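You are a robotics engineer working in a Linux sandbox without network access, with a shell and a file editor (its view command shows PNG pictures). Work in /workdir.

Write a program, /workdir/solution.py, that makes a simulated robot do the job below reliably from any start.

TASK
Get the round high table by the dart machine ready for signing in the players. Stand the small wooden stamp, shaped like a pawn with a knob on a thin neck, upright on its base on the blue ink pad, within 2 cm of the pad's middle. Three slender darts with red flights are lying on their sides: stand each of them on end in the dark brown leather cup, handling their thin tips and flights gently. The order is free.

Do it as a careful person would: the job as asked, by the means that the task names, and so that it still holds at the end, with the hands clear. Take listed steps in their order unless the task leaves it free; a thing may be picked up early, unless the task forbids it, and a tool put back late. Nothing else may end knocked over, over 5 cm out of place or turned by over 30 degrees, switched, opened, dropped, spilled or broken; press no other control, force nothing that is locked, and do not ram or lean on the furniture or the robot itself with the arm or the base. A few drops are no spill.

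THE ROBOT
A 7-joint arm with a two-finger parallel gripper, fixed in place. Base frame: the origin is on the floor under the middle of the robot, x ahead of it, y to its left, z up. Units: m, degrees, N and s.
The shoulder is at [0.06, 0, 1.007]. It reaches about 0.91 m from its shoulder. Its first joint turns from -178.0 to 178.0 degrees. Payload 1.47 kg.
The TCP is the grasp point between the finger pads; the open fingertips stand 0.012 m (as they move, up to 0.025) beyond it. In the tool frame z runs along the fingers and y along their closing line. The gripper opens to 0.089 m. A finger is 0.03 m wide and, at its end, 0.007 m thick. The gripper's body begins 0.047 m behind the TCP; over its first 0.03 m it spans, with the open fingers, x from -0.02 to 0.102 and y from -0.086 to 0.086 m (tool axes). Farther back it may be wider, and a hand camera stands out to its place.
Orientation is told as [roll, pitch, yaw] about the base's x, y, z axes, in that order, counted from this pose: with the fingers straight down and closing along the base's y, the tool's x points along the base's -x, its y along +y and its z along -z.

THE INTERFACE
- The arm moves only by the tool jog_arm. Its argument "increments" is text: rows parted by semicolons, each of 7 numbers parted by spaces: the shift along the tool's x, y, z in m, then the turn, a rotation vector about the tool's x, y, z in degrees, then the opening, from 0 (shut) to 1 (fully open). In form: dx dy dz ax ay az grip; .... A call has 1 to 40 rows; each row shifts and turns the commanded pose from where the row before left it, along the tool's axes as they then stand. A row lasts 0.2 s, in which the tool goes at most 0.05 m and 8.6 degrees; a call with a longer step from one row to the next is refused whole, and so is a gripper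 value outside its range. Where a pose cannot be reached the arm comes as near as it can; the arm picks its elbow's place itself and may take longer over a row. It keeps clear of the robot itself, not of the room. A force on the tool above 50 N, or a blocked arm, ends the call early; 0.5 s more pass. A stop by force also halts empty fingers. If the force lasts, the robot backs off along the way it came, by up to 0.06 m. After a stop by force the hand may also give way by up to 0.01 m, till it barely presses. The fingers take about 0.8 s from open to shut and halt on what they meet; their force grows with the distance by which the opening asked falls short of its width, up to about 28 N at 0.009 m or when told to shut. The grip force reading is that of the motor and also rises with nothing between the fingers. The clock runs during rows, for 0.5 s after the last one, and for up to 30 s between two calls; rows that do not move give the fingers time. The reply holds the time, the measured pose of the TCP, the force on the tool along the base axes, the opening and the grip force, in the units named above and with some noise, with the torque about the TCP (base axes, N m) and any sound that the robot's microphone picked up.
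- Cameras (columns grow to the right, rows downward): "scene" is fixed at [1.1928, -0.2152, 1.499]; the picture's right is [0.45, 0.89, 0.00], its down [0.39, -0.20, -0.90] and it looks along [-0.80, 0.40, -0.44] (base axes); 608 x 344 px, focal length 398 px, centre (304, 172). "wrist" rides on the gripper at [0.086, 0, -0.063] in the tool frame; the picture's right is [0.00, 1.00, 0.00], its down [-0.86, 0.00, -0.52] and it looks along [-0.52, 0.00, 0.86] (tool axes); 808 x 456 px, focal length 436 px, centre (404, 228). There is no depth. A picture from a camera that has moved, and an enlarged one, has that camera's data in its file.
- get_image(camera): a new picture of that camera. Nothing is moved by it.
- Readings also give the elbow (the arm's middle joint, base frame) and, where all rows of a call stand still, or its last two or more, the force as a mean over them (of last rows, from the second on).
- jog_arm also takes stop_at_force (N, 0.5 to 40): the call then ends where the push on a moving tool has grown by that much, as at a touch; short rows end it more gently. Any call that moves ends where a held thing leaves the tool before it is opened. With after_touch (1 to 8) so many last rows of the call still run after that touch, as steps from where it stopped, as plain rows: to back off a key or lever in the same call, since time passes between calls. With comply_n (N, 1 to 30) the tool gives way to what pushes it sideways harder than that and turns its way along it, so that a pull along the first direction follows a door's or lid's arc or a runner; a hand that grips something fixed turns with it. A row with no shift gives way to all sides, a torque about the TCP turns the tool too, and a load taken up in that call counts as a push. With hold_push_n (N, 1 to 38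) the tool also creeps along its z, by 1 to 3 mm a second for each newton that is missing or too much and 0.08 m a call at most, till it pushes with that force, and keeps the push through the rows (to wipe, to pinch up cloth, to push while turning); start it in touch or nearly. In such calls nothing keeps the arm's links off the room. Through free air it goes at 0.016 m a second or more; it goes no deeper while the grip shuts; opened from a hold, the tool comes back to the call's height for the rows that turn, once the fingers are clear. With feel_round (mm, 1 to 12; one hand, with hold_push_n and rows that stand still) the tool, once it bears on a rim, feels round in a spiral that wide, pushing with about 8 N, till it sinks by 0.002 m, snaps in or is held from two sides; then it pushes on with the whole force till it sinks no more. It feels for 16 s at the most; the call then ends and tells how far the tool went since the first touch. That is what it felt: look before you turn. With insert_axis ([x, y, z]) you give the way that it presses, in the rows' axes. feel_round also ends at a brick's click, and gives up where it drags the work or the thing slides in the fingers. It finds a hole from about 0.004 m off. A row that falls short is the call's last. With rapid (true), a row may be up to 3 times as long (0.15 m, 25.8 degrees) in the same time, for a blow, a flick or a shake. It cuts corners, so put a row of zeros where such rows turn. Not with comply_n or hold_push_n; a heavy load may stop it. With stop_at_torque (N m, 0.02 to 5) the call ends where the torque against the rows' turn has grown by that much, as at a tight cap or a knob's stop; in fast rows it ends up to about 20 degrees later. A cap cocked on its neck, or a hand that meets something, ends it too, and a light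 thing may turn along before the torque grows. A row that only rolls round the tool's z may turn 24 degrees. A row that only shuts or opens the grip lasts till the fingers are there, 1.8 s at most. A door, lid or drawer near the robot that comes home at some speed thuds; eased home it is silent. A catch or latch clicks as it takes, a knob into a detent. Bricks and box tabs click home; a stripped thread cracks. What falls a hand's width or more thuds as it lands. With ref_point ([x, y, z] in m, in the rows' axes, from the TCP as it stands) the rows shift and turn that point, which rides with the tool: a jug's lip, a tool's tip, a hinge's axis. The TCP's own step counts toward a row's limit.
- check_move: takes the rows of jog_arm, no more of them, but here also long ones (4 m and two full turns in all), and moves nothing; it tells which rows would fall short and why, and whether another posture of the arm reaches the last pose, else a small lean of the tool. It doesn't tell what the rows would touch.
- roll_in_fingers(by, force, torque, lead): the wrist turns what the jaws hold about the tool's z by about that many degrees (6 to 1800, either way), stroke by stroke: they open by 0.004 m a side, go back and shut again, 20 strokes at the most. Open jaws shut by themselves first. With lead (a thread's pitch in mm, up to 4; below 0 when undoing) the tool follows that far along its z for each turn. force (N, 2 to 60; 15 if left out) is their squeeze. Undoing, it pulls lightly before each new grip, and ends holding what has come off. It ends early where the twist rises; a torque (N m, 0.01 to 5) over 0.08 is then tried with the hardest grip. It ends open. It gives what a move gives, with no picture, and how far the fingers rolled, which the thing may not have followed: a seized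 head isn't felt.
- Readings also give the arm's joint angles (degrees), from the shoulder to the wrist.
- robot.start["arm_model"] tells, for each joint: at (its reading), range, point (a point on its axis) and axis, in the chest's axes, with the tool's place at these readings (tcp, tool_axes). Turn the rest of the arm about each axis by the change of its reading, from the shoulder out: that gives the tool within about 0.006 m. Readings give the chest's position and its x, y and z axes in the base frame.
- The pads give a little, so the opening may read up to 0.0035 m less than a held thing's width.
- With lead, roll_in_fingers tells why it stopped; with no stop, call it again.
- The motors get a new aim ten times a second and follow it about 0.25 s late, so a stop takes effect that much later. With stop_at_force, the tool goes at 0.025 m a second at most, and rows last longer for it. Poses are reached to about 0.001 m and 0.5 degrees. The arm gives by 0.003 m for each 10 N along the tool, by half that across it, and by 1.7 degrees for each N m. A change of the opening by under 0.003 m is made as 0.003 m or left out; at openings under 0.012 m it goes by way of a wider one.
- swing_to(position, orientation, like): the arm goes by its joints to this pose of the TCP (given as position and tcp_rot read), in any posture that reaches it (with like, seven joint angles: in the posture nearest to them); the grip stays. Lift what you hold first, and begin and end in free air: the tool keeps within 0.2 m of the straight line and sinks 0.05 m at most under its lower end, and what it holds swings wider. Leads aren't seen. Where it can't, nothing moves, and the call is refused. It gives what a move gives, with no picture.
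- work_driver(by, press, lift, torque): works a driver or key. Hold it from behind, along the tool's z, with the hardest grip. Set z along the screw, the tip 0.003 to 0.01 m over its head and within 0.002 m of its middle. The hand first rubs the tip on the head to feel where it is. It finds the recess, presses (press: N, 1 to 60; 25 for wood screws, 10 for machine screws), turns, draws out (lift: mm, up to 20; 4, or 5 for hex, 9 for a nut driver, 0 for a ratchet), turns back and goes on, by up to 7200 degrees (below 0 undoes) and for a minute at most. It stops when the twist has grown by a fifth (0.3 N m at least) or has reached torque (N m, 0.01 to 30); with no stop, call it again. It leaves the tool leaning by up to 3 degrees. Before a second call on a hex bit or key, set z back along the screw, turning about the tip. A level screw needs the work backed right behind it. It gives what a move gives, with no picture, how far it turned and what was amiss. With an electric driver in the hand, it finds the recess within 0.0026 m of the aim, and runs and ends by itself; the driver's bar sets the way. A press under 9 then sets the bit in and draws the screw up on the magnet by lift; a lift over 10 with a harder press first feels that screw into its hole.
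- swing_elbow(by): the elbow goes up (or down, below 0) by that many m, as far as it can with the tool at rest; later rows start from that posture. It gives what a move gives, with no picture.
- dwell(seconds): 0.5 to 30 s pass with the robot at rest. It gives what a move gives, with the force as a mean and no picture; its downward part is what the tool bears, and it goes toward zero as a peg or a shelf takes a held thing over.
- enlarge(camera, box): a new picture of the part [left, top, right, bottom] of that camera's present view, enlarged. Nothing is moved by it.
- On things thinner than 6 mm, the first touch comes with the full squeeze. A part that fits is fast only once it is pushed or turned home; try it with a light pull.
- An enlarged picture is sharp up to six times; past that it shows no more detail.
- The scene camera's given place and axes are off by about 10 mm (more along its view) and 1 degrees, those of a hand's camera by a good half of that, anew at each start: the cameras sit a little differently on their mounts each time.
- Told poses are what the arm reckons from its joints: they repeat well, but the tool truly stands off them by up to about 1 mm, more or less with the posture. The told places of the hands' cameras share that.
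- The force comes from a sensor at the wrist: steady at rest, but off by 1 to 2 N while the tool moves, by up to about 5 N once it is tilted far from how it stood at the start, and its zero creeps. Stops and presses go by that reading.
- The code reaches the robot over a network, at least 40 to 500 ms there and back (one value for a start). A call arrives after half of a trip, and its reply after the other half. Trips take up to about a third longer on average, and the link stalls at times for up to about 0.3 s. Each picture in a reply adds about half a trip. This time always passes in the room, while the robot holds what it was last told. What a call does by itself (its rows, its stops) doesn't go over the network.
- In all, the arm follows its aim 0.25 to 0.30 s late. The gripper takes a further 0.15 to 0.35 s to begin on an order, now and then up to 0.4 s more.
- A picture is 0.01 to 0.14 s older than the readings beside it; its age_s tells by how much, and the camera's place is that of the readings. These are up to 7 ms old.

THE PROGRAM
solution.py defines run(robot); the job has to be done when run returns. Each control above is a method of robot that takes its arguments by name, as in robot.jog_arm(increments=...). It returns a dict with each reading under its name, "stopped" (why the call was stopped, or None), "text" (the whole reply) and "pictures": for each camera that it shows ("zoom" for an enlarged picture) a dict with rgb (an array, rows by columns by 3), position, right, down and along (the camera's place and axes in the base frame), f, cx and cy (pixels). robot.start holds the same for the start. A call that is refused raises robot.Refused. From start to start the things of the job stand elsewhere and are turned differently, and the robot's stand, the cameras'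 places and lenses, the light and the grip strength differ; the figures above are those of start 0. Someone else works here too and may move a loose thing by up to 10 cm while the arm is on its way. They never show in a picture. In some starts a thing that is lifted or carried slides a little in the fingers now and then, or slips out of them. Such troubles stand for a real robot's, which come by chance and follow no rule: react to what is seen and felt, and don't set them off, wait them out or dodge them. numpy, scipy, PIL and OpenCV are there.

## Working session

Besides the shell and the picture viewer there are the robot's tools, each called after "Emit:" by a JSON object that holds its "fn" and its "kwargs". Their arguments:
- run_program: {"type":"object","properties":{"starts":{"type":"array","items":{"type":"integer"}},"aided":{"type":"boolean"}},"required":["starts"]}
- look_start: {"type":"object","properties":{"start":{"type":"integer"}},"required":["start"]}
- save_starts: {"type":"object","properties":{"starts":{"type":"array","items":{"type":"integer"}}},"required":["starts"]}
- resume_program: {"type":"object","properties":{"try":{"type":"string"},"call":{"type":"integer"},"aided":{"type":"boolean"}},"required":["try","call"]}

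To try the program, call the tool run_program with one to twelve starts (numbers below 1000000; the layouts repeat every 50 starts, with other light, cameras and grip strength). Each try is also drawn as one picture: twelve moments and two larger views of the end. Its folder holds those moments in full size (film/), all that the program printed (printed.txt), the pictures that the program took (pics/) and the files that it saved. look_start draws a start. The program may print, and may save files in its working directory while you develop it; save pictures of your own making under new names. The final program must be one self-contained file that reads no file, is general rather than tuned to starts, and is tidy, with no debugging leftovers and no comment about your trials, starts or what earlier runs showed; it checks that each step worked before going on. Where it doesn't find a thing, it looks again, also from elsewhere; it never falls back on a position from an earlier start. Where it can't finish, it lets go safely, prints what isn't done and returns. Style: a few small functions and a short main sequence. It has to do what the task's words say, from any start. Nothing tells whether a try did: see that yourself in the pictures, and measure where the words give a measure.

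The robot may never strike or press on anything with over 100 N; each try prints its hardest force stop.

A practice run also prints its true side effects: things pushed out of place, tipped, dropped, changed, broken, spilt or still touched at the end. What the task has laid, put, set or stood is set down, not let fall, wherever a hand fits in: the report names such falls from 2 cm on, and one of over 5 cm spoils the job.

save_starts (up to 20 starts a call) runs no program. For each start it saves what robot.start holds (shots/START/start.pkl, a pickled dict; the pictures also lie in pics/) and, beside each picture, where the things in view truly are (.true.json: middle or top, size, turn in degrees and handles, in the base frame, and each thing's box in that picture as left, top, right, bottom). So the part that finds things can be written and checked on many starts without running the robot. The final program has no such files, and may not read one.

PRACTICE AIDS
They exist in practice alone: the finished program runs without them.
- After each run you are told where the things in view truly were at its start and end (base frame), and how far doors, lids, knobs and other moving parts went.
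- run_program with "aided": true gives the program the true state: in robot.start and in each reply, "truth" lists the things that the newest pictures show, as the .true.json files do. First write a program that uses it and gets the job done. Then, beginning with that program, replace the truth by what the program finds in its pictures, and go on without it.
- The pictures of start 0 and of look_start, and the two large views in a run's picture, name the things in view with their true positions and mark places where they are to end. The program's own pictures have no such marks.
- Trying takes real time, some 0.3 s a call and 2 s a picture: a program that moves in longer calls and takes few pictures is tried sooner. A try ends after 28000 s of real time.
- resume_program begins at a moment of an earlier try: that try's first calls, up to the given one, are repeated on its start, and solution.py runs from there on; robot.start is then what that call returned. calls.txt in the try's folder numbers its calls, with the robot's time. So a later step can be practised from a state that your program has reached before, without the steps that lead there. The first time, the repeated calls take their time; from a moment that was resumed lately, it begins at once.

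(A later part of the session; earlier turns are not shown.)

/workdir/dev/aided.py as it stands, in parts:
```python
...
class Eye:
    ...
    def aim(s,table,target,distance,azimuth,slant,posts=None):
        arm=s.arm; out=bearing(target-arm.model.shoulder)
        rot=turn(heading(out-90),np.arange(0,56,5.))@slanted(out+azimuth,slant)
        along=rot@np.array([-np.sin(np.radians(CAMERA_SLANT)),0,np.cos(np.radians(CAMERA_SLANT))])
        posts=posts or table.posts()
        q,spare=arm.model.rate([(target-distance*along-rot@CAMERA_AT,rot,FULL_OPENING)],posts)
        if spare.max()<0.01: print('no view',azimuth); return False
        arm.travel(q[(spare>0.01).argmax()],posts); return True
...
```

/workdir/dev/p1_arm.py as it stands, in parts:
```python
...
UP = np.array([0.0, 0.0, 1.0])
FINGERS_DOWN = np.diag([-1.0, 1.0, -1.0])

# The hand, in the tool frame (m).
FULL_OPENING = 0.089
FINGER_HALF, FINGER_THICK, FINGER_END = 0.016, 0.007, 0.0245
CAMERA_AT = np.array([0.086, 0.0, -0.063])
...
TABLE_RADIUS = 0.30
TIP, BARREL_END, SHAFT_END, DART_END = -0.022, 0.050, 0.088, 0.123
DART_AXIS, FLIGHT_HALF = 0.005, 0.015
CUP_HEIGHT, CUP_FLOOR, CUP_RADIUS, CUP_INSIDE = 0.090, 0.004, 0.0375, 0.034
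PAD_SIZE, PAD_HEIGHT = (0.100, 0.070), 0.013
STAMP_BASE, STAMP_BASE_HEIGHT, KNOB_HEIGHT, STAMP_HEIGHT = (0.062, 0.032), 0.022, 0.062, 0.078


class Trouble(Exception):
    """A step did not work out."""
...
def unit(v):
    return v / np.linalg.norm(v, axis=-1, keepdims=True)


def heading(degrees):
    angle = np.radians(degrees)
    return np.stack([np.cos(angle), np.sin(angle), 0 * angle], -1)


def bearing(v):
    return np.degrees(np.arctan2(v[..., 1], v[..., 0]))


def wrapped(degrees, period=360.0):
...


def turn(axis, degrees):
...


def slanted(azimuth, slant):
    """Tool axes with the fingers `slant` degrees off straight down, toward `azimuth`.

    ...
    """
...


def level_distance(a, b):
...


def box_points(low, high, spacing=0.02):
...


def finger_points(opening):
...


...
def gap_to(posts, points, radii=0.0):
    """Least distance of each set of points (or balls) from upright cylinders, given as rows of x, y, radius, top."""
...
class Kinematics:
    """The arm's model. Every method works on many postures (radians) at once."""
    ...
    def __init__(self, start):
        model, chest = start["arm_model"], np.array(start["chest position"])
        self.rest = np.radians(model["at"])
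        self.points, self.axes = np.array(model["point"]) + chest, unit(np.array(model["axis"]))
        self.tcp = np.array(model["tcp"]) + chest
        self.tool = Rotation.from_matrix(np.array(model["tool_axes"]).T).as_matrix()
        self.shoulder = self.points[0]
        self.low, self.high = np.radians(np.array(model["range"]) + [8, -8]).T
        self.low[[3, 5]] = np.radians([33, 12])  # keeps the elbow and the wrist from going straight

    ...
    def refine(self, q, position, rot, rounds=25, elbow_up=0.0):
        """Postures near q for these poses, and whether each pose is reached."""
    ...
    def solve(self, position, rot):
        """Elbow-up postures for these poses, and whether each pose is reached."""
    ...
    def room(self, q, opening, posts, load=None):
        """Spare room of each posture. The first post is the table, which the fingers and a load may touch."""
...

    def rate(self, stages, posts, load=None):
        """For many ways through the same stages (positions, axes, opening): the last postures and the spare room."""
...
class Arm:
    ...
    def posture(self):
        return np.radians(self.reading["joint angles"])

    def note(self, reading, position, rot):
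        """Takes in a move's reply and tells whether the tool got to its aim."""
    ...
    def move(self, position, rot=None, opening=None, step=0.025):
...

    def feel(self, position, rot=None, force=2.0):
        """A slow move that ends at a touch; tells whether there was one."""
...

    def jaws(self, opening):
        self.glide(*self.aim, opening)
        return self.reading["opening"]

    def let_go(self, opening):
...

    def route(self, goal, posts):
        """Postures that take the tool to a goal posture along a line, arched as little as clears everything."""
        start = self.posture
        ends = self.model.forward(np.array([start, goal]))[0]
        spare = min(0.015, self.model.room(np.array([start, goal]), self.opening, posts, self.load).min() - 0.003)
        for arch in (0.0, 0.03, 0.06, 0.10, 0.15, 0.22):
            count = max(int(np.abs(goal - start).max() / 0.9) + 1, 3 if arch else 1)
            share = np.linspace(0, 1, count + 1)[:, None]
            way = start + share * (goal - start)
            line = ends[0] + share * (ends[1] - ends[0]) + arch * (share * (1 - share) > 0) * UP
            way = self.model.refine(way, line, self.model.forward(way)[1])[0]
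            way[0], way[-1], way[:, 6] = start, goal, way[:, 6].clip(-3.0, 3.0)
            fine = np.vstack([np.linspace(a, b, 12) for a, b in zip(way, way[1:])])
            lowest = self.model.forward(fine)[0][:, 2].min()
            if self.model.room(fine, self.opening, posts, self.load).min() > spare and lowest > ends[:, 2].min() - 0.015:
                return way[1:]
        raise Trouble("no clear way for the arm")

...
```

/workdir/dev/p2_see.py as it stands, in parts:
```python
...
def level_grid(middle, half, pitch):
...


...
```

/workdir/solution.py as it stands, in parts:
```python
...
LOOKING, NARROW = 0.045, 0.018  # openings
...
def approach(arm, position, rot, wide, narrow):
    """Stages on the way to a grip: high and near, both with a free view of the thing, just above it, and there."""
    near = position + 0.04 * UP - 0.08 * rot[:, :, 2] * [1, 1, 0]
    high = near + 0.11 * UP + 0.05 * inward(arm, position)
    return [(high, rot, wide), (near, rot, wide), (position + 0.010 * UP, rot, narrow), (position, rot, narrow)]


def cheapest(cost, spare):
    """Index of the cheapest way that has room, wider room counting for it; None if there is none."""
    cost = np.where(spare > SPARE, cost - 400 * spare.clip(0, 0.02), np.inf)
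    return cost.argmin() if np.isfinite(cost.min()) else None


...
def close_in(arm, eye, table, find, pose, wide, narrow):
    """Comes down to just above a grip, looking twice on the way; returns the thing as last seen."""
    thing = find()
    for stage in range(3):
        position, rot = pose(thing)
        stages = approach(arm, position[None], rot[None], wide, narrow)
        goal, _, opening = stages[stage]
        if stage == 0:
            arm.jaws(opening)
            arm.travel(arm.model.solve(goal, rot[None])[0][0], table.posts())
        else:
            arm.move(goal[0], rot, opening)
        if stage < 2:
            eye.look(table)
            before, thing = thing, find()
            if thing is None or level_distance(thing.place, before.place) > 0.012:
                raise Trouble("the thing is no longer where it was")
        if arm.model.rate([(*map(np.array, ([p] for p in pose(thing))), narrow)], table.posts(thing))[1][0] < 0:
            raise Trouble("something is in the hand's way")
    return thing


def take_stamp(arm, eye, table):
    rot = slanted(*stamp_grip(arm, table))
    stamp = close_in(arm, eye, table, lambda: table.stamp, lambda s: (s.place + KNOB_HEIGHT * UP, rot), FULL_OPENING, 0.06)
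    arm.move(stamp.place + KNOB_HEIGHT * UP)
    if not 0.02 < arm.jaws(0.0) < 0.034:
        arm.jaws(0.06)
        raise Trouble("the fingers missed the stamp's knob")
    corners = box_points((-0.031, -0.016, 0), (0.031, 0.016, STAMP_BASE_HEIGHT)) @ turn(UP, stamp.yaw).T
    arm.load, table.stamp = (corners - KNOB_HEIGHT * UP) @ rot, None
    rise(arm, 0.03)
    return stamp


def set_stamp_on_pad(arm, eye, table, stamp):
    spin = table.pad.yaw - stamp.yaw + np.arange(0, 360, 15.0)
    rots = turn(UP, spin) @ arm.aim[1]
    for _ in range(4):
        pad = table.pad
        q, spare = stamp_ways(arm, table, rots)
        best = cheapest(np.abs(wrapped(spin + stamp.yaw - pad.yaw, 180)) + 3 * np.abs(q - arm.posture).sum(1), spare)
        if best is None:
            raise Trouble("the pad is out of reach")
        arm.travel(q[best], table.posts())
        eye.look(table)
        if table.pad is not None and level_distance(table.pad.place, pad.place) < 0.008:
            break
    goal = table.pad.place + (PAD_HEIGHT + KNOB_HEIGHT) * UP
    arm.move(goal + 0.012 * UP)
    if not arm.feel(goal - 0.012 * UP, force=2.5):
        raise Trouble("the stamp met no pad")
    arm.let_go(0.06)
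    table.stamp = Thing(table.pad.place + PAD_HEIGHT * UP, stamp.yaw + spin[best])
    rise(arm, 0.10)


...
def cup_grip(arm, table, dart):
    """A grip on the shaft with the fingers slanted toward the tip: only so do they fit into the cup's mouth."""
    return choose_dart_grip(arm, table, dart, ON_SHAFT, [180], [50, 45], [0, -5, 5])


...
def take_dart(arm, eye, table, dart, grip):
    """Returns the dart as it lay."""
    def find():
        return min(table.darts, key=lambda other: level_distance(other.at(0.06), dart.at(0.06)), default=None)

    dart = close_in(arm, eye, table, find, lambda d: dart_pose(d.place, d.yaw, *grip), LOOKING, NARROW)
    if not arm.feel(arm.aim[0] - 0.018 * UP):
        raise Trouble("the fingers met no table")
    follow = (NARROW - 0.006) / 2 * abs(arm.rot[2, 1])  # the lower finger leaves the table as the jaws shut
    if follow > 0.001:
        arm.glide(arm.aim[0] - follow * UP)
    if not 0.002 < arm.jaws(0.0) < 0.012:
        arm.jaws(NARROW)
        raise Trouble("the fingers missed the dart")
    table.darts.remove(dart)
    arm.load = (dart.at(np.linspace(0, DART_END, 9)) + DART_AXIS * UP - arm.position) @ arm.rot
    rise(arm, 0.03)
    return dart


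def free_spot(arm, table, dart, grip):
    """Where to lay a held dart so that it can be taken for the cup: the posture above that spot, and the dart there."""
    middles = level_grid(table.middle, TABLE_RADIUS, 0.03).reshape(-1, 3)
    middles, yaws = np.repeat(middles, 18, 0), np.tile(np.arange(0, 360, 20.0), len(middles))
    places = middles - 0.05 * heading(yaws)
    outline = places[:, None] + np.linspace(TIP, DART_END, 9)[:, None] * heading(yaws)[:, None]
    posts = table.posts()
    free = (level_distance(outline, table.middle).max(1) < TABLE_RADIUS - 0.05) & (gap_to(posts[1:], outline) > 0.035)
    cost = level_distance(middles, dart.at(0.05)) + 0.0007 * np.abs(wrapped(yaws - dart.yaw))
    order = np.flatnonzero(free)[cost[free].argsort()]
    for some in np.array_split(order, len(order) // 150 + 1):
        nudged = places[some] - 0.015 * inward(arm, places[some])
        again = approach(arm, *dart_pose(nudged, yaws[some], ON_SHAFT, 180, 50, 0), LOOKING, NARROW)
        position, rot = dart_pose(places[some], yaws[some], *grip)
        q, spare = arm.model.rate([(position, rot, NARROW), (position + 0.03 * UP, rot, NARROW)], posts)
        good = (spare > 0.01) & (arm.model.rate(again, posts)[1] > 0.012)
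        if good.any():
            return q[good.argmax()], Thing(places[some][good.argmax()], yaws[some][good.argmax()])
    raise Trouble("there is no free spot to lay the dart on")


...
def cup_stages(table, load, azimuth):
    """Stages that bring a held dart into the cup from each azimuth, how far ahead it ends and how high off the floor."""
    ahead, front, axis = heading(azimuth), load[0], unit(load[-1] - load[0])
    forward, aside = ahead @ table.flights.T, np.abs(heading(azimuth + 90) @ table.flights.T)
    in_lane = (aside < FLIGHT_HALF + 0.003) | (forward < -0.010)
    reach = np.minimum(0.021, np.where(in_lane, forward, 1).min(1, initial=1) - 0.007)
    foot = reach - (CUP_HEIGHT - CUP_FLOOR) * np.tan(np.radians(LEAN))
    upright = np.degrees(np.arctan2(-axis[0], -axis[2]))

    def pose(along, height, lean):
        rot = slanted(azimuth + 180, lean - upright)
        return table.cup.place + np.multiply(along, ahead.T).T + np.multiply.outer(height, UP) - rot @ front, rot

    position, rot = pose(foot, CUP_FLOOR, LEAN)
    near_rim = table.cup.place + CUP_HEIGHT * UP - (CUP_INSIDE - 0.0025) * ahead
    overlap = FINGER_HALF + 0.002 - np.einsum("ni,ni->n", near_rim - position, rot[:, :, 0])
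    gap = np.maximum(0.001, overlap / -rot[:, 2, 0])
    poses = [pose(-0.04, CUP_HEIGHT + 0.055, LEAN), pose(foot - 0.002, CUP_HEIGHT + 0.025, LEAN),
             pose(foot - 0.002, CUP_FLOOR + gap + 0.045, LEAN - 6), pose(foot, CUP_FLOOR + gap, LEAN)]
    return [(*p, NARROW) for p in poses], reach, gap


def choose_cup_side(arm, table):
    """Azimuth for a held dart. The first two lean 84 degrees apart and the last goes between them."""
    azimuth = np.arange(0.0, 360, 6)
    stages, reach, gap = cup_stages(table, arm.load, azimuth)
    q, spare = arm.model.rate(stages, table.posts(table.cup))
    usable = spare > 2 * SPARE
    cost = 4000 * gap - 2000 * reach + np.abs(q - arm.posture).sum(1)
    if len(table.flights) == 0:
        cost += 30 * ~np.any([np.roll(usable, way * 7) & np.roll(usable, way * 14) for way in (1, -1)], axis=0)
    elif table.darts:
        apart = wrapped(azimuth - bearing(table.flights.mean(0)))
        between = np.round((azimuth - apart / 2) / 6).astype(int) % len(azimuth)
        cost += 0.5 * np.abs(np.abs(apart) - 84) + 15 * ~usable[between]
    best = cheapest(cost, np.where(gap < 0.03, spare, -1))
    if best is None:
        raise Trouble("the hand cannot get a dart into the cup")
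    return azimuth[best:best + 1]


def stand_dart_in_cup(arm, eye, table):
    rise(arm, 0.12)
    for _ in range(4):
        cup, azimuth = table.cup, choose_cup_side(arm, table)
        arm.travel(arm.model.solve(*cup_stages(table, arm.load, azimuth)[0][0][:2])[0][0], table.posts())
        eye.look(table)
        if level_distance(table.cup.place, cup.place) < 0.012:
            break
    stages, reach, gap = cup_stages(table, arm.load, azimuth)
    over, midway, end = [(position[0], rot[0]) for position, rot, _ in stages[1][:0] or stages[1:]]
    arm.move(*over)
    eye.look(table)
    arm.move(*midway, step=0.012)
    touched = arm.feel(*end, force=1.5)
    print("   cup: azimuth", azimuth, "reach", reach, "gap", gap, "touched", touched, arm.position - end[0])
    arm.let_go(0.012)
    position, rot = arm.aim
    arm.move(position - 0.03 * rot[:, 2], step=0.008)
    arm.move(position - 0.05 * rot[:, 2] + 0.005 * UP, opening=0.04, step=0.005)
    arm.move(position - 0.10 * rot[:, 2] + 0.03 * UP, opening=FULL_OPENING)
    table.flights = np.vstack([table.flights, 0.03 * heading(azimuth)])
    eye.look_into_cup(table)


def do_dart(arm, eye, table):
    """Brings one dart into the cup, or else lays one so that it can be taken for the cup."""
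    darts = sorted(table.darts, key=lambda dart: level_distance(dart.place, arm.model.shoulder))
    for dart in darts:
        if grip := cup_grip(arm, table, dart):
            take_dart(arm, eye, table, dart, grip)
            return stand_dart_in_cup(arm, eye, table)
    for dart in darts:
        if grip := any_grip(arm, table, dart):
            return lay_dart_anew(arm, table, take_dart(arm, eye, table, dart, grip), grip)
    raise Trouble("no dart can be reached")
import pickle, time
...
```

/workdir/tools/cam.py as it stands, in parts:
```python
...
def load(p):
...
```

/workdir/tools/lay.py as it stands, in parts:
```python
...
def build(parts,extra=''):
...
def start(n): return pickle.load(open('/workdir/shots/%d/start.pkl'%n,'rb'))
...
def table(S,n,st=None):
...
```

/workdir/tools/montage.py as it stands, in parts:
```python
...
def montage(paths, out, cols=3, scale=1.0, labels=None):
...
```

```bash
cd /workdir && cp dev/p1_arm.py dev/old_p1.py && cp dev/p5_job.py dev/old_p5.py && python3 - <<'E'
s=open('dev/p1_arm.py').read()
i=s.index('    def route(self, goal, posts):')
s=s[:i]+'''    def route(self, start, goal, posts):
        """Postures that take the tool along a line, arched as little as clears everything; None if none does."""
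        ends, posts = self.model.forward(np.array([start, goal]))[0], posts[:1] + posts
        spare = min(0.015, self.model.room(np.array([start, goal]), self.opening, posts, self.load).min() - 0.004)
        for arch in (0.0, 0.03, 0.06, 0.10, 0.15):
            count = max(int(np.abs(goal - start).max() / 1.0) + 1, 3 if arch else 1)
            share = np.linspace(0, 1, count + 1)[:, None]
            way = start + share * (goal - start)
            line = ends[0] + share * (ends[1] - ends[0]) + arch * UP
            way[1:-1] = self.model.refine(way, line, self.model.forward(way)[1])[0][1:-1]
            way[:, 6] = way[:, 6].clip(-3.0, 3.0)
            fine = np.vstack([np.linspace(a, b, 12) for a, b in zip(way, way[1:])])
            if self.model.room(fine, self.opening, posts, self.load).min() > spare:
                return list(way[1:])
        return None

    def travel(self, goal, posts):
        """Goes to a posture: directly if there is a clear way, else by way of the arm drawn in above the table."""
        way = self.route(self.posture, goal, posts)
        if way is None:
            stops = [self.posture, *(np.where(np.isnan(DRAWN_IN), q, DRAWN_IN) for q in (self.posture, goal)), goal]
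            legs = [self.route(a, b, posts) for a, b in zip(stops, stops[1:])]
            if None in legs:
                raise Trouble("there is no clear way for the arm")
            way = sum(legs, [])
        for q, position, rot in zip(way, *self.model.forward(np.array(way))[:2]):
            self.swing(q, position, rot)

    def swing(self, q, position, rot):
        angles = Rotation.from_matrix(rot @ FINGERS_DOWN).as_euler("xyz", degrees=True)
        try:
            reading = self.robot.swing_to(position=position.tolist(), orientation=angles.tolist(), like=np.degrees(q).tolist())
        except self.robot.Refused:
            return self.move(position, rot)
        if not self.note(reading, position, rot) and reading["stopped"]:
            raise Trouble(f"a swing was stopped: {reading['stopped']}")
'''
s=s.replace('''FINGERS_DOWN = np.diag([-1.0, 1.0, -1.0])
''','''FINGERS_DOWN = np.diag([-1.0, 1.0, -1.0])
DRAWN_IN = np.radians([np.nan, -15, 0, 85, 0, 80, np.nan])  # joint angles; the first and the last are free
''')
s=s.replace('''    def jaws(self, opening):''','''    def draw_back(self, distance):
        """Away from where the fingers point, as far as the arm can."""
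        self.glide(self.aim[0] - distance * self.aim[1][:, 2])

    def jaws(self, opening):''')
open('dev/p1_arm.py','w').write(s)
E
cat > dev/p3_table.py <<'E'


# ---------------------------------------------------------------- what is where

@dataclass(eq=False)
class Thing:
    """`place` is the middle of its foot, or under a lying dart's barrel front; a dart's `yaw` points to its flight."""
    place: np.ndarray
    yaw: float = 0.0
    tilt: float = 0.0  # about its length

    @property
    def axes(self):
        return turn(UP, self.yaw) @ turn(heading(0), self.tilt)

    @property
    def knob(self):
        return self.place + KNOB_HEIGHT * self.axes[:, 2]

    def at(self, along):
        return self.place + np.multiply.outer(along, heading(self.yaw))


# Upright cylinders that cover each thing: x and z of the top's middle in the thing's axes, radius, height on top of that.
CUP_POSTS = [(0, 0, CUP_RADIUS, CUP_HEIGHT)]
FLIGHT_POSTS = [(0, 0, 0.055, DART_END + 0.006)]
PAD_POSTS = [(x, 0, 0.043, PAD_HEIGHT) for x in (-0.025, 0.025)]
STAMP_POSTS = [(x, 0.006, 0.022, 0.016) for x in (-0.016, 0.016)] + [(0, z, 0.016, 0.016) for z in (0.035, KNOB_HEIGHT)]
TOKEN_POSTS = [(0, 0, 0.014, 0.003)]
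DART_POSTS = [(x, 0, 0.006, 0.010) for x in np.arange(-0.015, 0.09, 0.012)] + [(x, 0, 0.018, 0.010) for x in (0.098, 0.114)]


@dataclass
class Table:
    middle: np.ndarray
    cup: Thing = None
    pad: Thing = None
    stamp: Thing = None
    token: Thing = None
    darts: list = field(default_factory=list)  # those that lie on the table
    flights: np.ndarray = field(default_factory=lambda: np.zeros((0, 3)))  # seen above the cup, from its middle

    def posts(self, *without):
        """The table and the things on it as upright cylinders: x, y, radius, top."""
        shapes = [(self.cup, CUP_POSTS + FLIGHT_POSTS * bool(len(self.flights))), (self.pad, PAD_POSTS),
                  (self.stamp, STAMP_POSTS), (self.token, TOKEN_POSTS), *((dart, DART_POSTS) for dart in self.darts)]
        posts = [(*self.middle[:2], TABLE_RADIUS + 0.015, self.middle[2])]
        for thing, shape in shapes:
            if thing is not None and thing not in without:
                for along, up, radius, height in shape:
                    x, y, z = thing.place + thing.axes @ [along, 0, up]
                    posts.append((x, y, radius, z + height))
        return posts

    def stamp_stands(self):
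        return (None not in (self.stamp, self.pad) and abs(self.stamp.tilt) < 10
                and level_distance(self.stamp.place, self.pad.place) < 0.012)
E
cat > dev/p5_job.py <<'E'


# ---------------------------------------------------------------- taking a thing

SPARE = 0.004  # room that every planned pose keeps


def inward(arm, position):
    return unit((arm.model.shoulder - position) * [1, 1, 0])


def lowest_finger_point(rot):
    return (rot[..., 2, :] @ finger_points(NARROW).T).min(-1)


def approach(arm, position, rot, wide, narrow):
    """Stages on the way to a grip: high and near, both with a free view of the thing, just above it, and there."""
    near = position + 0.04 * UP - 0.08 * rot[..., 2] * [1, 1, 0]
    high = near + 0.11 * UP + 0.05 * inward(arm, position)
    return [(high, rot, wide), (near, rot, wide), (position + 0.012 * UP, rot, narrow), (position, rot, narrow)]


def cheapest(cost, spare):
    """Index of the cheapest way that has room, wider room counting for it; None if there is none."""
    cost = np.where(spare > SPARE, cost - 400 * spare.clip(0, 0.02), np.inf)
    return cost.argmin() if np.isfinite(cost.min()) else None


def close_in(arm, eye, table, find, pose, wide, narrow):
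    """Comes down to just above a grip, looking twice on the way; returns the thing as last seen."""
    thing = find()
    high = approach(arm, *pose(thing), wide, narrow)[0]
    arm.travel(arm.model.solve(high[0][None], high[1][None])[0][0], table.posts())
    arm.jaws(wide)
    for stage in (1, 2):
        eye.look(table)
        before, thing = thing, find()
        if thing is None or level_distance(thing.place, before.place) > 0.012:
            raise Trouble("the thing is no longer where it was")
        stages = approach(arm, *(part[None] for part in pose(thing)), wide, narrow)[stage:]
        if arm.model.rate(stages, table.posts(thing))[1][0] < -0.002:
            raise Trouble("something is in the hand's way")
        arm.move(stages[0][0][0], stages[0][1][0], stages[0][2])
    return thing


# ---------------------------------------------------------------- the stamp

ROUND_KNOB = 0.06  # opening


def knob_pose(table, stamp, rot):
    """Poses with the knob between the fingers, which stay above the table."""
    short = np.maximum(0, table.middle[2] + 0.003 - stamp.knob[2] - lowest_finger_point(rot))
    return stamp.knob - np.asarray(short / -rot[..., 2, 2])[..., None] * rot[..., 2], rot


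def pad_ways(arm, table, stamp, position, rot):
    """For a stamp taken in this pose: the ways to stand it on the pad, their postures above it and the cheapest."""
    askew = np.arange(0, 360, 15.0)
    motion = turn(UP, table.pad.yaw + askew) @ stamp.axes.T
    goal, rot = table.pad.place + PAD_HEIGHT * UP + motion @ (position - stamp.place), motion @ rot
    stages = [(spot, rot, ROUND_KNOB) for spot in (goal, goal - 0.05 * rot[..., 2], goal + 0.02 * UP)]
    q, spare = arm.model.rate(stages, table.posts(table.stamp, table.pad))
    return goal, q, cheapest(0.3 * np.abs(wrapped(askew, 180)) + 8 * np.abs(q - arm.posture).sum(1), spare)


def knob_grip(arm, table):
    """Tool axes in which the knob can be taken and the stamp then stood on the pad."""
    stamp = table.stamp
    azimuth, slant = np.array(list(product(np.arange(0.0, 360, 15), (0.0, 15, 30, 45, 55)))).T
    rot = slanted(azimuth, slant)
    q, spare = arm.model.rate(approach(arm, *knob_pose(table, stamp, rot), FULL_OPENING, ROUND_KNOB), table.posts(stamp))
    spare[np.abs(rot[:, :, 1] @ stamp.axes[:, 2]) > 0.5] = -1  # a finger would meet the neck
    cost = 0.3 * np.abs(slant - 15) + 4 * np.abs(q[:, 6]) + 40 * (rot[:, :, 2] @ stamp.axes[:, 2] > -0.6)
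    while (best := cheapest(cost, spare)) is not None:
        if pad_ways(arm, table, stamp, *knob_pose(table, stamp, rot[best]))[2] is not None:
            return rot[best]
        spare[best] = -1
    raise Trouble("the stamp or the pad is out of reach")


def take_stamp(arm, eye, table):
    """Returns the stamp as it stood and the pose in which it was taken."""
    rot = knob_grip(arm, table)
    stamp = close_in(arm, eye, table, lambda: table.stamp, lambda s: knob_pose(table, s, rot), FULL_OPENING, ROUND_KNOB)
    arm.feel(*knob_pose(table, stamp, rot))
    if not 0.02 < arm.jaws(0.0) < 0.034:
        arm.jaws(ROUND_KNOB)
        raise Trouble("the fingers missed the stamp's knob")
    position, rot = arm.aim
    table.stamp, arm.load = None, (stamp.place + box_points(*STAMP_BASE) @ stamp.axes.T - position) @ rot
    arm.move(position + 0.025 * UP + 0.01 * inward(arm, position))
    return stamp, position, rot


def set_stamp_on_pad(arm, eye, table):
    taken = take_stamp(arm, eye, table)
    for _ in range(4):
        pad = table.pad
        goal, q, best = pad_ways(arm, table, *taken)
        if best is None:
            raise Trouble("the pad is out of reach")
        arm.travel(q[best], table.posts())
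        eye.look(table)
        if level_distance(table.pad.place, pad.place) < 0.008:
            break
    if not arm.feel(goal[best] + table.pad.place - pad.place - 0.015 * UP, force=2.5):
        raise Trouble("the stamp met no pad")
    arm.let_go(ROUND_KNOB)
    table.stamp = Thing(table.pad.place + PAD_HEIGHT * UP, table.pad.yaw)
    arm.draw_back(0.05)


# ---------------------------------------------------------------- the darts

ON_SHAFT, ON_BARREL = 0.074, 0.030  # where the fingers' low corner meets a dart
LOW_CORNER = np.array([-FINGER_HALF, 0.0, FINGER_END])
LEAN = 12.0  # of a dart that is let go in the cup, away from the hand


def dart_pose(place, yaw, along, facing, slant):
    """Poses with the fingers on the table, astride a dart. They face its flight (0) or its tip (180), or nearly so."""
    rot = slanted(yaw + facing, slant)
    return place + along * heading(yaw) - rot @ LOW_CORNER + (0.005 * np.tan(np.radians(slant)))[..., None] * heading(yaw + facing), rot


def astride(facing):
    """Opening that takes in a dart which lies this much askew."""
    return NARROW + 0.035 * np.abs(np.tan(np.radians(facing)))


def choose_dart_grip(arm, table, dart, along, facings, slants):
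    best, least = None, np.inf
    for facing in facings:
        slant = np.array(slants, float)
        stages = approach(arm, *dart_pose(dart.place, dart.yaw, along, facing, slant), max(LOOKING, astride(facing)), astride(facing))
        q, spare = arm.model.rate(stages, table.posts(dart))
        cost = abs(wrapped(facing, 180)) + 0.2 * np.abs(slant - slants[0]) + 4 * np.abs(q[:, 6])
        if (k := cheapest(cost, spare)) is not None and cost[k] < least:
            best, least = (along, facing, slant[k]), cost[k]
    return best


def cup_grip(arm, table, dart):
    """A grip on the shaft with the fingers slanted toward the tip: only so do they fit into the cup's mouth."""
    return choose_dart_grip(arm, table, dart, ON_SHAFT, [180], [50, 45])


def any_grip(arm, table, dart):
    """A grip on the barrel. Fingers that come askew turn the dart as they shut."""
    facings = [end + skew for end in (0, 180) for skew in (0, -10, 10, -20, 20, -30, 30, -45, 45)]
    return choose_dart_grip(arm, table, dart, ON_BARREL, facings, [25, 12, 0, 40, 50, 60])


def take_dart(arm, eye, table, dart, grip):
    """Returns the grip as it is once the fingers have squared the dart."""
    def find():
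        return min(table.darts, key=lambda other: level_distance(other.at(0.06), dart.at(0.06)), default=None)

    along, facing, slant = grip
    dart = close_in(arm, eye, table, find, lambda d: dart_pose(d.place, d.yaw, *grip), max(LOOKING, astride(facing)), astride(facing))
    touched = arm.feel(arm.aim[0] - 0.022 * UP)
    if touched and arm.opening > NARROW + 0.001:  # the fingertips go forward as they shut
        arm.move(arm.aim[0] + 0.005 * UP)
        arm.jaws(NARROW)
        touched = arm.feel(arm.aim[0] - 0.010 * UP)
    if not touched:
        raise Trouble("the fingers met no table")
    if not 0.002 < arm.jaws(0.0) < 0.012:
        arm.jaws(NARROW)
        raise Trouble("the fingers missed the dart")
    table.darts.remove(dart)
    skew = wrapped(facing, 180)
    held = dart.at(along) + np.outer(np.linspace(0, DART_END, 9) - along, heading(dart.yaw + skew)) + DART_AXIS * UP
    arm.load = (held - arm.position) @ arm.rot
    arm.move(arm.aim[0] + 0.025 * UP + 0.01 * inward(arm, arm.position))
    return along, facing - skew, slant


def free_spot(arm, table, grip):
    """Where to lay a held dart so that it is easily taken for the cup: the posture above that spot, and the dart there."""
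    middles = level_grid(table.middle, TABLE_RADIUS, 0.03).reshape(-1, 3)
    middles, yaws = np.repeat(middles, 18, 0), np.tile(np.arange(0, 360, 20.0), len(middles))
    places = middles - 0.05 * heading(yaws)
    outline = places[:, None] + np.linspace(TIP, DART_END, 9)[:, None] * heading(yaws)[:, None]
    posts = table.posts()
    free = (level_distance(outline, table.middle).max(1) < TABLE_RADIUS - 0.04) & (gap_to(posts[1:], outline) > 0.03)
    cost = level_distance(middles, arm.position) + 0.002 * np.abs(wrapped(yaws - bearing(inward(arm, middles))))
    order = np.flatnonzero(free)[cost[free].argsort()]
    for some in np.array_split(order, len(order) // 100 + 1):
        position, rot = dart_pose(places[some], yaws[some], *grip)
        q, spare = arm.model.rate([(position, rot, NARROW), (position + 0.025 * UP, rot, NARROW)], posts)
        for nudge in (-0.015, 0.015):
            again = dart_pose(places[some] + nudge * inward(arm, places[some]), yaws[some], ON_SHAFT, 180, np.array(50.0))
            spare = np.minimum(spare, arm.model.rate(approach(arm, *again, LOOKING, NARROW), posts)[1])
        if (good := spare > 0.012).any():
            return q[good.argmax()], Thing(places[some][good.argmax()], yaws[some][good.argmax()])
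    raise Trouble("there is no free spot to lay the dart on")


def lay_dart_anew(arm, table, grip):
    q, laid = free_spot(arm, table, grip)
    arm.travel(q, table.posts())
    arm.feel(arm.aim[0] - 0.035 * UP)
    arm.let_go(NARROW)
    table.darts.append(laid)
    arm.move(arm.aim[0] + 0.025 * UP)


def cup_stages(table, load, azimuth):
    """Stages that bring a held dart into the cup from each azimuth, how far ahead it ends and how high off the floor."""
    ahead, front, axis = heading(azimuth), load[0], unit(load[-1] - load[0])
    forward, aside = ahead @ table.flights.T, np.abs(heading(azimuth + 90) @ table.flights.T)
    in_lane = (aside < FLIGHT_HALF + 0.003) | (forward < -0.010)
    reach = np.minimum(0.021, np.where(in_lane, forward, 1).min(1, initial=1) - 0.007)
    foot = reach - (CUP_HEIGHT - CUP_FLOOR) * np.tan(np.radians(LEAN))
    upright = np.degrees(np.arctan2(-axis[0], -axis[2]))

    def pose(along, height, lean):
        rot = slanted(azimuth + 180, lean - upright)
        return table.cup.place + np.multiply(along, ahead.T).T + np.multiply.outer(height, UP) - rot @ front, rot

    position, rot = pose(foot, CUP_FLOOR, LEAN)
    near_rim = table.cup.place + CUP_HEIGHT * UP - (CUP_INSIDE - 0.0025) * ahead
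    overlap = FINGER_HALF + 0.002 - np.einsum("ni,ni->n", near_rim - position, rot[:, :, 0])
    gap = np.maximum(0.001, overlap / -rot[:, 2, 0])
    poses = [pose(-0.04, CUP_HEIGHT + 0.055, LEAN), pose(foot - 0.002, CUP_HEIGHT + 0.025, LEAN),
             pose(foot - 0.002, CUP_FLOOR + gap + 0.045, LEAN - 6), pose(foot, CUP_FLOOR + gap, LEAN)]
    return [(*p, NARROW) for p in poses], reach, gap


def choose_cup_side(arm, table):
    """The azimuth from which a held dart gets deepest into the cup, past the flights that stand there."""
    azimuth = np.arange(0.0, 360, 6)
    stages, reach, gap = cup_stages(table, arm.load, azimuth)
    q, spare = arm.model.rate(stages, table.posts(table.cup))
    usable = spare > 2 * SPARE
    cost = 4000 * gap - 2000 * reach + np.abs(q - arm.posture).sum(1)
    if len(table.flights) == 0:  # the first two lean 84 degrees apart, if they can, and the last goes between them
        cost += 30 * ~np.any([np.roll(usable, way * 7) & np.roll(usable, way * 14) for way in (1, -1)], axis=0)
    elif table.darts:
        apart = wrapped(azimuth - bearing(table.flights.mean(0)))
        between = np.round((azimuth - apart / 2) / 6).astype(int) % len(azimuth)
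        cost += 0.5 * np.abs(np.abs(apart) - 84) + 15 * ~usable[between]
    best = cheapest(cost, np.where(gap < 0.03, spare, -1))
    print("   usable", "".join(".#"[u] for u in usable * 1), "out", int(bearing(table.cup.place - arm.model.shoulder)) % 360, "r %.2f" % level_distance(table.cup.place, arm.model.shoulder))
    if best is None:
        raise Trouble("the hand cannot get a dart into the cup")
    return azimuth[best:best + 1]


def stand_dart_in_cup(arm, eye, table):
    for _ in range(4):
        cup, azimuth = table.cup, choose_cup_side(arm, table)
        arm.travel(arm.model.solve(*cup_stages(table, arm.load, azimuth)[0][0][:2])[0][0], table.posts())
        eye.look(table)
        if level_distance(table.cup.place, cup.place) < 0.012:
            break
    stages, reach, gap = cup_stages(table, arm.load, azimuth)
    over, midway, end = [(position[0], rot[0]) for position, rot, _ in stages[1:]]
    arm.move(*over)
    eye.look(table)
    arm.move(*midway, step=0.012)
    touched = arm.feel(*end, force=1.5)
    print("   cup: azimuth", azimuth, "reach", reach.round(4), "gap", gap.round(4), "touched", touched, (arm.position - end[0]).round(4))
    arm.let_go(0.012)
    position, rot = arm.aim
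    arm.move(position - 0.03 * rot[:, 2], step=0.008)
    arm.move(position - 0.05 * rot[:, 2] + 0.005 * UP, opening=0.04, step=0.005)
    arm.glide(position - 0.10 * rot[:, 2] + 0.03 * UP, opening=FULL_OPENING)
    table.flights = np.vstack([table.flights, 0.03 * heading(azimuth)])
    eye.look_into_cup(table)


def do_dart(arm, eye, table):
    """Brings one dart into the cup, or else lays one so that it can be taken for the cup."""
    darts = sorted(table.darts, key=lambda dart: level_distance(dart.place, arm.model.shoulder))
    for dart in darts:
        if grip := cup_grip(arm, table, dart):
            take_dart(arm, eye, table, dart, grip)
            return stand_dart_in_cup(arm, eye, table)
    for dart in darts:
        if grip := any_grip(arm, table, dart):
            print("   stage", grip)
            return lay_dart_anew(arm, table, take_dart(arm, eye, table, dart, grip))
    raise Trouble("no dart can be reached")
E
python3 - <<'E'
s=open('/workdir/dev/p1_arm.py').read()
s=s.replace('''FULL_OPENING = 0.089
''','''FULL_OPENING, LOOKING, NARROW = 0.089, 0.045, 0.018
''')
s=s.replace('''STAMP_BASE, STAMP_BASE_HEIGHT, KNOB_HEIGHT, STAMP_HEIGHT = (0.062, 0.032), 0.022, 0.062, 0.078
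''','''STAMP_BASE, KNOB_HEIGHT = ((-0.031, -0.016, 0.0), (0.031, 0.016, 0.022)), 0.062
''')
open('/workdir/dev/p1_arm.py','w').write(s)
E
cat > tools/fake.py <<'E'
import sys,time; sys.path.insert(0,'/workdir/tools')
from lay import *
import io,contextlib
S=build(['p1_arm','p2_see','p3_table','p5_job'])
R=S.Rotation
class FakeArm(S.Arm):
    def __init__(s,st):
        s.robot=None; s.reading=dict(st); s.model=S.Kinematics(st); s.free=S.Kinematics(st)
        s.free.low,s.free.high=np.radians(np.array(st['arm_model']['range'])).T; s.free.low[3]=np.radians(24)
        s.aim=s.position,s.rot; s.opening=S.FULL_OPENING; s.load=None; s.swings=0; s.short=0; s.maxh=0; s.via=0
    def put(s,q):
        p,r=s.model.forward(q[None])[:2]
        s.reading=dict(position=p[0],tcp_rot=R.from_matrix(r[0]@S.FINGERS_DOWN).as_euler('xyz',degrees=True),opening=s.opening,stopped=None); s.reading['joint angles']=np.degrees(q); s.aim=p[0],r[0]
        if s.load is not None: s.maxh=max(s.maxh,p[0][2]-0.987)
    def swing(s,q,p,r): s.swings+=1; s.put(q)
    def glide(s,position,rot=None,opening=None,step=0,**g):
        rot=s.aim[1] if rot is None else rot
        before=s.opening
        s.opening=s.opening if opening is None else opening
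        if g:
            low=position[2]+S.lowest_finger_point(rot)
            if s.load is not None and len(s.load)>9: position=position+0.015*S.UP
            elif low<0.987: position=position+(0.987-low)*S.UP
        q,ok=s.free.refine(s.posture[None],position[None],rot[None]); s.put(q[0])
        if not ok[0] or abs(q[0,6])>3.05: s.short+=1; print('SHORT',np.degrees(q[0]).round())
        if g: s.reading['stopped']='touch'
        if s.opening==0: s.reading['opening']=0.028 if before>0.05 else 0.004
        return bool(ok[0]) and not g
class Eye:
    def __init__(s,arm): s.arm=arm; s.n=[]
    def look(s,t): pass
    def look_into_cup(s,t):
        az=S.bearing(t.flights[-1]); k=sum(abs(S.wrapped(az-a))<45 for a in s.n); s.n.append(az)
        pts=np.array([(x-0.008*k)*S.heading(az)+y*S.heading(az+90) for x in (0.019,0.03,0.042) for y in (-0.015,0,0.015)])
        t.flights=np.vstack([t.flights[:-1],pts])
def one(n,seed=None,tip=False):
    st=start(n); T=table(S,n,st); arm=FakeArm(st); eye=Eye(arm)
    if seed is not None:
        rng=np.random.default_rng(seed*100+n)
        for d in T.darts:
            for _ in range(50):
                y=rng.uniform(0,360); e=S.Thing(d.at(0.06)-0.06*S.heading(y)+rng.uniform(-.04,.04,3)*[1,1,0],y); o=e.at(np.linspace(0,.123,9))
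                if S.gap_to(T.posts(d)[1:],o)>0.02 and S.level_distance(o,T.middle).max()<0.29: d.place,d.yaw=e.place,e.yaw; break
        if tip:
            for _ in range(50):
                e=S.Thing(T.stamp.place+0.016*S.UP,rng.uniform(0,360),90.); 
                if S.gap_to(T.posts(T.stamp)[1:],np.array([e.place,e.knob])-0.016*S.UP)>0.02: break
            T.stamp=e
    q=np.nan_to_num(S.DRAWN_IN); q[0]=np.radians(S.bearing(T.middle-arm.model.shoulder)); arm.put(q)
    buf=io.StringIO(); t0=time.process_time(); res='ok'
    with contextlib.redirect_stdout(buf):
        try:
            S.set_stamp_on_pad(arm,eye,T)
            for k in range(9):
                if not T.darts or tip: break
                S.do_dart(arm,eye,T)
            else: res='LOOP'
        except S.Trouble as e: res='TROUBLE '+str(e)
    return res,arm,buf.getvalue(),time.process_time()-t0
if __name__=='__main__':
    seed=None if sys.argv[1]=='-' else int(sys.argv[1]); tip='tip' in sys.argv
    ns=[int(a) for a in sys.argv[2:] if a.isdigit()] or range(40)
    for n in ns:
        res,arm,out,cpu=one(n,seed,tip)
        import re
        gaps=re.findall(r'azimuth \[(\d+)\.\] reach \[(\S+)\] gap \[(\S+)\]',out)
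        print(n,res,'sw',arm.swings,'short',arm.short,'maxh %.2f cpu %.1f'%(arm.maxh,cpu),[(int(a),int(float(b)*1000),int(float(c)*1000)) for a,b,c in gaps],[tuple(int(float(x)) for x in g) for g in re.findall(r'stage \(0.03, (\S+), np.float64\((\S+)\)\)',out)])
        if 'v' in sys.argv: print(out)
E
python3 tools/fake.py -
```

```text
0 ok sw 38 short 0 maxh 0.33 cpu 4.5 [(312, 21, 1), (24, 13, 11), (312, 12, 9)] [(170, 25), (-10, 50)]
1 ok sw 25 short 0 maxh 0.33 cpu 3.6 [(192, 21, 1), (264, 13, 7), (192, 12, 9)] [(170, 50), (210, 60)]
2 ok sw 29 short 0 maxh 0.33 cpu 3.4 [(258, 21, 1), (330, 13, 7), (258, 12, 9)] [(0, 40)]
3 ok sw 23 short 0 maxh 0.23 cpu 2.2 [(264, 21, 1), (192, 13, 7), (192, 12, 9)] [(180, 25)]
4 ok sw 27 short 0 maxh 0.24 cpu 3.3 [(300, 21, 1), (312, 11, 10), (312, 4, 24)] [(0, 25), (180, 25)]
5 ok sw 26 short 0 maxh 0.22 cpu 2.1 [(108, 21, 1), (180, 13, 11), (108, 12, 13)] [(0, 25)]
6 ok sw 29 short 0 maxh 0.33 cpu 4.0 [(288, 21, 1), (300, 11, 10), (300, 4, 24)] [(0, 25), (180, 25)]
7 ok sw 25 short 0 maxh 0.27 cpu 2.1 [(258, 21, 1), (330, 13, 7), (330, 12, 9)] [(0, 25)]
8 ok sw 37 short 0 maxh 0.33 cpu 5.0 [(204, 21, 1), (276, 13, 7), (276, 12, 9)] [(0, 25), (0, 40)]
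9 ok sw 43 short 0 maxh 0.33 cpu 5.3 [(318, 21, 1), (246, 13, 7), (318, 12, 9)] [(0, 12), (0, 25), (0, 25)]
10 TROUBLE there is no free spot to lay the dart on sw 24 short 0 maxh 0.33 cpu 6.4 [(72, 21, 1), (84, 11, 10)] [(180, 12), (20, 50)]
11 ok sw 29 short 0 maxh 0.24 cpu 4.3 [(96, 21, 1), (24, 13, 7), (96, 12, 9)] [(0, 25), (10, 40)]
12 ok sw 38 short 0 maxh 0.33 cpu 4.3 [(336, 21, 1), (48, 13, 11), (48, 12, 9)] [(0, 40), (180, 12), (30, 25)]
13 ok sw 25 short 0 maxh 0.27 cpu 2.4 [(330, 21, 1), (42, 13, 7), (42, 12, 9)] [(0, 25)]
14 ok sw 23 short 0 maxh 0.23 cpu 1.9 [(102, 21, 1), (174, 13, 7), (102, 12, 9)] [(0, 25)]
15 ok sw 24 short 0 maxh 0.27 cpu 2.0 [(66, 21, 1), (138, 13, 7), (138, 12, 9)] [(180, 25)]
16 ok sw 43 short 0 maxh 0.33 cpu 5.6 [(24, 21, 1), (96, 13, 7), (24, 12, 9)] [(0, 12), (180, 12), (0, 40)]
17 ok sw 36 short 0 maxh 0.33 cpu 2.9 [(30, 21, 1), (318, 13, 7), (318, 12, 9)] [(0, 25), (0, 25)]
18 ok sw 31 short 0 maxh 0.27 cpu 3.2 [(318, 21, 1), (330, 11, 10), (330, 4, 24)] [(0, 25), (200, 40)]
19 ok sw 21 short 0 maxh 0.27 cpu 2.9 [(240, 21, 1), (312, 13, 7), (312, 12, 9)] [(180, 25), (180, 25)]
20 ok sw 30 short 0 maxh 0.27 cpu 2.8 [(330, 21, 1), (42, 13, 11), (42, 12, 9)] [(0, 12), (180, 25)]
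21 ok sw 34 short 0 maxh 0.33 cpu 4.0 [(330, 21, 1), (42, 13, 7), (42, 12, 9)] [(0, 25), (180, 25), (135, 40)]
22 ok sw 35 short 0 maxh 0.24 cpu 2.9 [(90, 21, 1), (162, 13, 7), (90, 12, 9)] [(0, 12), (0, 25)]
23 ok sw 24 short 0 maxh 0.27 cpu 2.2 [(324, 21, 1), (336, 11, 10), (336, 4, 24)] [(10, 25)]
24 ok sw 24 short 0 maxh 0.25 cpu 1.9 [(126, 21, 1), (54, 13, 7), (126, 12, 9)] [(180, 25)]
25 ok sw 29 short 0 maxh 0.27 cpu 4.1 [(96, 21, 1), (24, 13, 7), (96, 12, 9)] [(180, 25), (180, 50), (180, 25)]
26 ok sw 35 short 0 maxh 0.33 cpu 5.3 [(126, 21, 1), (54, 13, 11), (126, 12, 9)] [(180, 25), (180, 25), (0, 25)]
27 ok sw 28 short 0 maxh 0.23 cpu 2.7 [(78, 21, 1), (150, 13, 7), (150, 12, 9)] [(0, 25)]
28 ok sw 33 short 0 maxh 0.33 cpu 4.3 [(306, 21, 1), (18, 13, 11), (306, 12, 9)] [(180, 25), (0, 40)]
29 ok sw 29 short 0 maxh 0.33 cpu 2.5 [(312, 21, 1), (324, 11, 10), (324, 4, 24)] [(0, 25)]
30 ok sw 31 short 0 maxh 0.27 cpu 3.2 [(198, 21, 1), (270, 13, 7), (270, 12, 9)] [(0, 12), (0, 25)]
31 ok sw 31 short 0 maxh 0.27 cpu 4.2 [(24, 21, 1), (312, 13, 7), (312, 12, 9)] [(0, 25), (180, 25), (180, 25)]
32 ok sw 32 short 0 maxh 0.23 cpu 3.0 [(42, 21, 1), (54, 11, 10), (54, 4, 24)] [(0, 25), (0, 25)]
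33 ok sw 33 short 0 maxh 0.33 cpu 3.7 [(138, 21, 1), (66, 13, 7), (138, 12, 9)] [(180, 25), (-10, 40)]
34 ok sw 28 short 0 maxh 0.27 cpu 3.5 [(318, 21, 1), (306, 11, 10), (306, 4, 24)] [(0, 25)]
35 ok sw 33 short 0 maxh 0.23 cpu 3.6 [(312, 21, 1), (24, 13, 7), (312, 12, 9)] [(180, 25), (0, 25)]
36 ok sw 25 short 0 maxh 0.27 cpu 2.8 [(318, 21, 1), (330, 11, 10), (330, 4, 24)] [(0, 40)]
37 TROUBLE no dart can be reached sw 21 short 0 maxh 0.24 cpu 4.4 [(336, 21, 1), (48, 13, 7)] [(-45, 12), (180, 25)]
38 TROUBLE there is no clear way for the arm sw 12 short 0 maxh 0.22 cpu 3.4 [(246, 21, 1)] [(180, 25), (180, 12)]
39 ok sw 27 short 0 maxh 0.23 cpu 2.0 [(306, 21, 1), (18, 13, 7), (18, 12, 9)] [(0, 25)]
```

```bash
cd /workdir && python3 tools/fake.py - v 0 4 6 10 18 23 29 32 36 37 38 | grep -v "cup: az" | cut -c1-150 | awk '!/usable/ || !seen[$0]++'
cat > tools/plot.py <<'E'
import cv2,numpy as np
def plot(S,T,extra=[],k=900):
    im=np.full((640,640,3),255,np.uint8); o=T.middle
    P=lambda p:(int(320+k*(p[0]-o[0])),int(320-k*(p[1]-o[1])))
    for i,(x,y,r,top) in enumerate(T.posts()):
        cv2.circle(im,P((x,y)),int(k*r),(0,0,0) if i==0 else (0,0,255) if top>1.03 else (255,0,0),1)
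    cv2.line(im,P(o),P((0.06,0)),(0,160,0),1)
    for r in (0.4,0.5,0.6,0.7,0.8): cv2.circle(im,P((0.06,0)),int(k*r),(200,200,200),1)
    for p in extra: cv2.circle(im,P(p),3,(0,128,255),-1)
    return im
E
cat > /tmp/t2.py <<'E'
import sys; sys.path.insert(0,'/workdir/tools')
from fake import *; from plot import plot; from montage import montage
ns=[10,37,38]
montage([plot(S,table(S,n)) for n in ns],'/workdir/view/lay.png',3,0.8,ns)
E
python3 /tmp/t2.py
```

```text
0 ok sw 38 short 0 maxh 0.33 cpu 3.7 [(312, 21, 1), (24, 13, 11), (312, 12, 9)] [(170, 25), (-10, 50)]
   usable ##..##################......................################ out 15 r 0.46
   stage (0.03, 170, np.float64(25.0))
   usable ##..################.........................############### out 15 r 0.46
   stage (0.03, -10, np.float64(50.0))
   usable ##..###############...........................############## out 15 r 0.46

4 ok sw 27 short 0 maxh 0.24 cpu 3.0 [(300, 21, 1), (312, 11, 10), (312, 4, 24)] [(0, 25), (180, 25)]
   usable #...##################....................################## out 10 r 0.44
   stage (0.03, 0, np.float64(25.0))
   usable #...###############.......................################## out 10 r 0.44
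   stage (0.03, 180, np.float64(25.0))

6 ok sw 29 short 0 maxh 0.33 cpu 3.9 [(288, 21, 1), (300, 11, 10), (300, 4, 24)] [(0, 25), (180, 25)]
   usable ..#####################...............#####################. out 0 r 0.40
   stage (0.03, 0, np.float64(25.0))
   usable ..#################..................######################. out 0 r 0.40
   stage (0.03, 180, np.float64(25.0))

10 TROUBLE there is no free spot to lay the dart on sw 24 short 0 maxh 0.33 cpu 5.9 [(72, 21, 1), (84, 11, 10)] [(180, 12), (20, 50)]
   usable ..##############.............................##############. out 1 r 0.53
   stage (0.03, 180, np.float64(12.0))
   usable ..##############...............................############. out 1 r 0.53
   stage (0.03, 20, np.float64(50.0))

18 ok sw 31 short 0 maxh 0.27 cpu 3.3 [(318, 21, 1), (330, 11, 10), (330, 4, 24)] [(0, 25), (200, 40)]
   usable ####...##################.....................############## out 30 r 0.45
   stage (0.03, 0, np.float64(25.0))
   usable ####...###############........................############## out 30 r 0.45
   stage (0.03, 200, np.float64(40.0))

23 ok sw 24 short 0 maxh 0.27 cpu 2.3 [(324, 21, 1), (336, 11, 10), (336, 4, 24)] [(10, 25)]
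   usable ####...######################..............################# out 32 r 0.40
   usable #####..#################...................################# out 32 r 0.40
   stage (0.03, 10, np.float64(25.0))

29 ok sw 29 short 0 maxh 0.33 cpu 2.3 [(312, 21, 1), (324, 11, 10), (324, 4, 24)] [(0, 25)]
   usable ####..##################......................############## out 27 r 0.45
   usable ####...###############........................############## out 27 r 0.45
   stage (0.03, 0, np.float64(25.0))

32 ok sw 32 short 0 maxh 0.23 cpu 2.8 [(42, 21, 1), (54, 11, 10), (54, 4, 24)] [(0, 25), (0, 25)]
   usable ###....#######..........................................#### out 26 r 0.65
   stage (0.03, 0, np.float64(25.0))
   usable ###...########..........................................#### out 26 r 0.65
   stage (0.03, 0, np.float64(25.0))

36 ok sw 25 short 0 maxh 0.27 cpu 2.6 [(318, 21, 1), (330, 11, 10), (330, 4, 24)] [(0, 40)]
   usable ####...##################....................############### out 29 r 0.44
   usable ####...###############.......................############### out 29 r 0.44
   stage (0.03, 0, np.float64(40.0))

37 TROUBLE no dart can be reached sw 21 short 0 maxh 0.24 cpu 3.9 [(336, 21, 1), (48, 13, 7)] [(-45, 12), (180, 25)]
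   stage (0.03, -45, np.float64(12.0))
   usable ...##############..............................############# out 7 r 0.54
   stage (0.03, 180, np.float64(25.0))
   usable ...#############...............................############# out 7 r 0.54

38 TROUBLE there is no clear way for the arm sw 12 short 0 maxh 0.22 cpu 3.0 [(246, 21, 1)] [(180, 25), (180, 12)]
   stage (0.03, 180, np.float64(25.0))
   usable #########............................##############...###### out 314 r 0.52
   stage (0.03, 180, np.float64(12.0))
```

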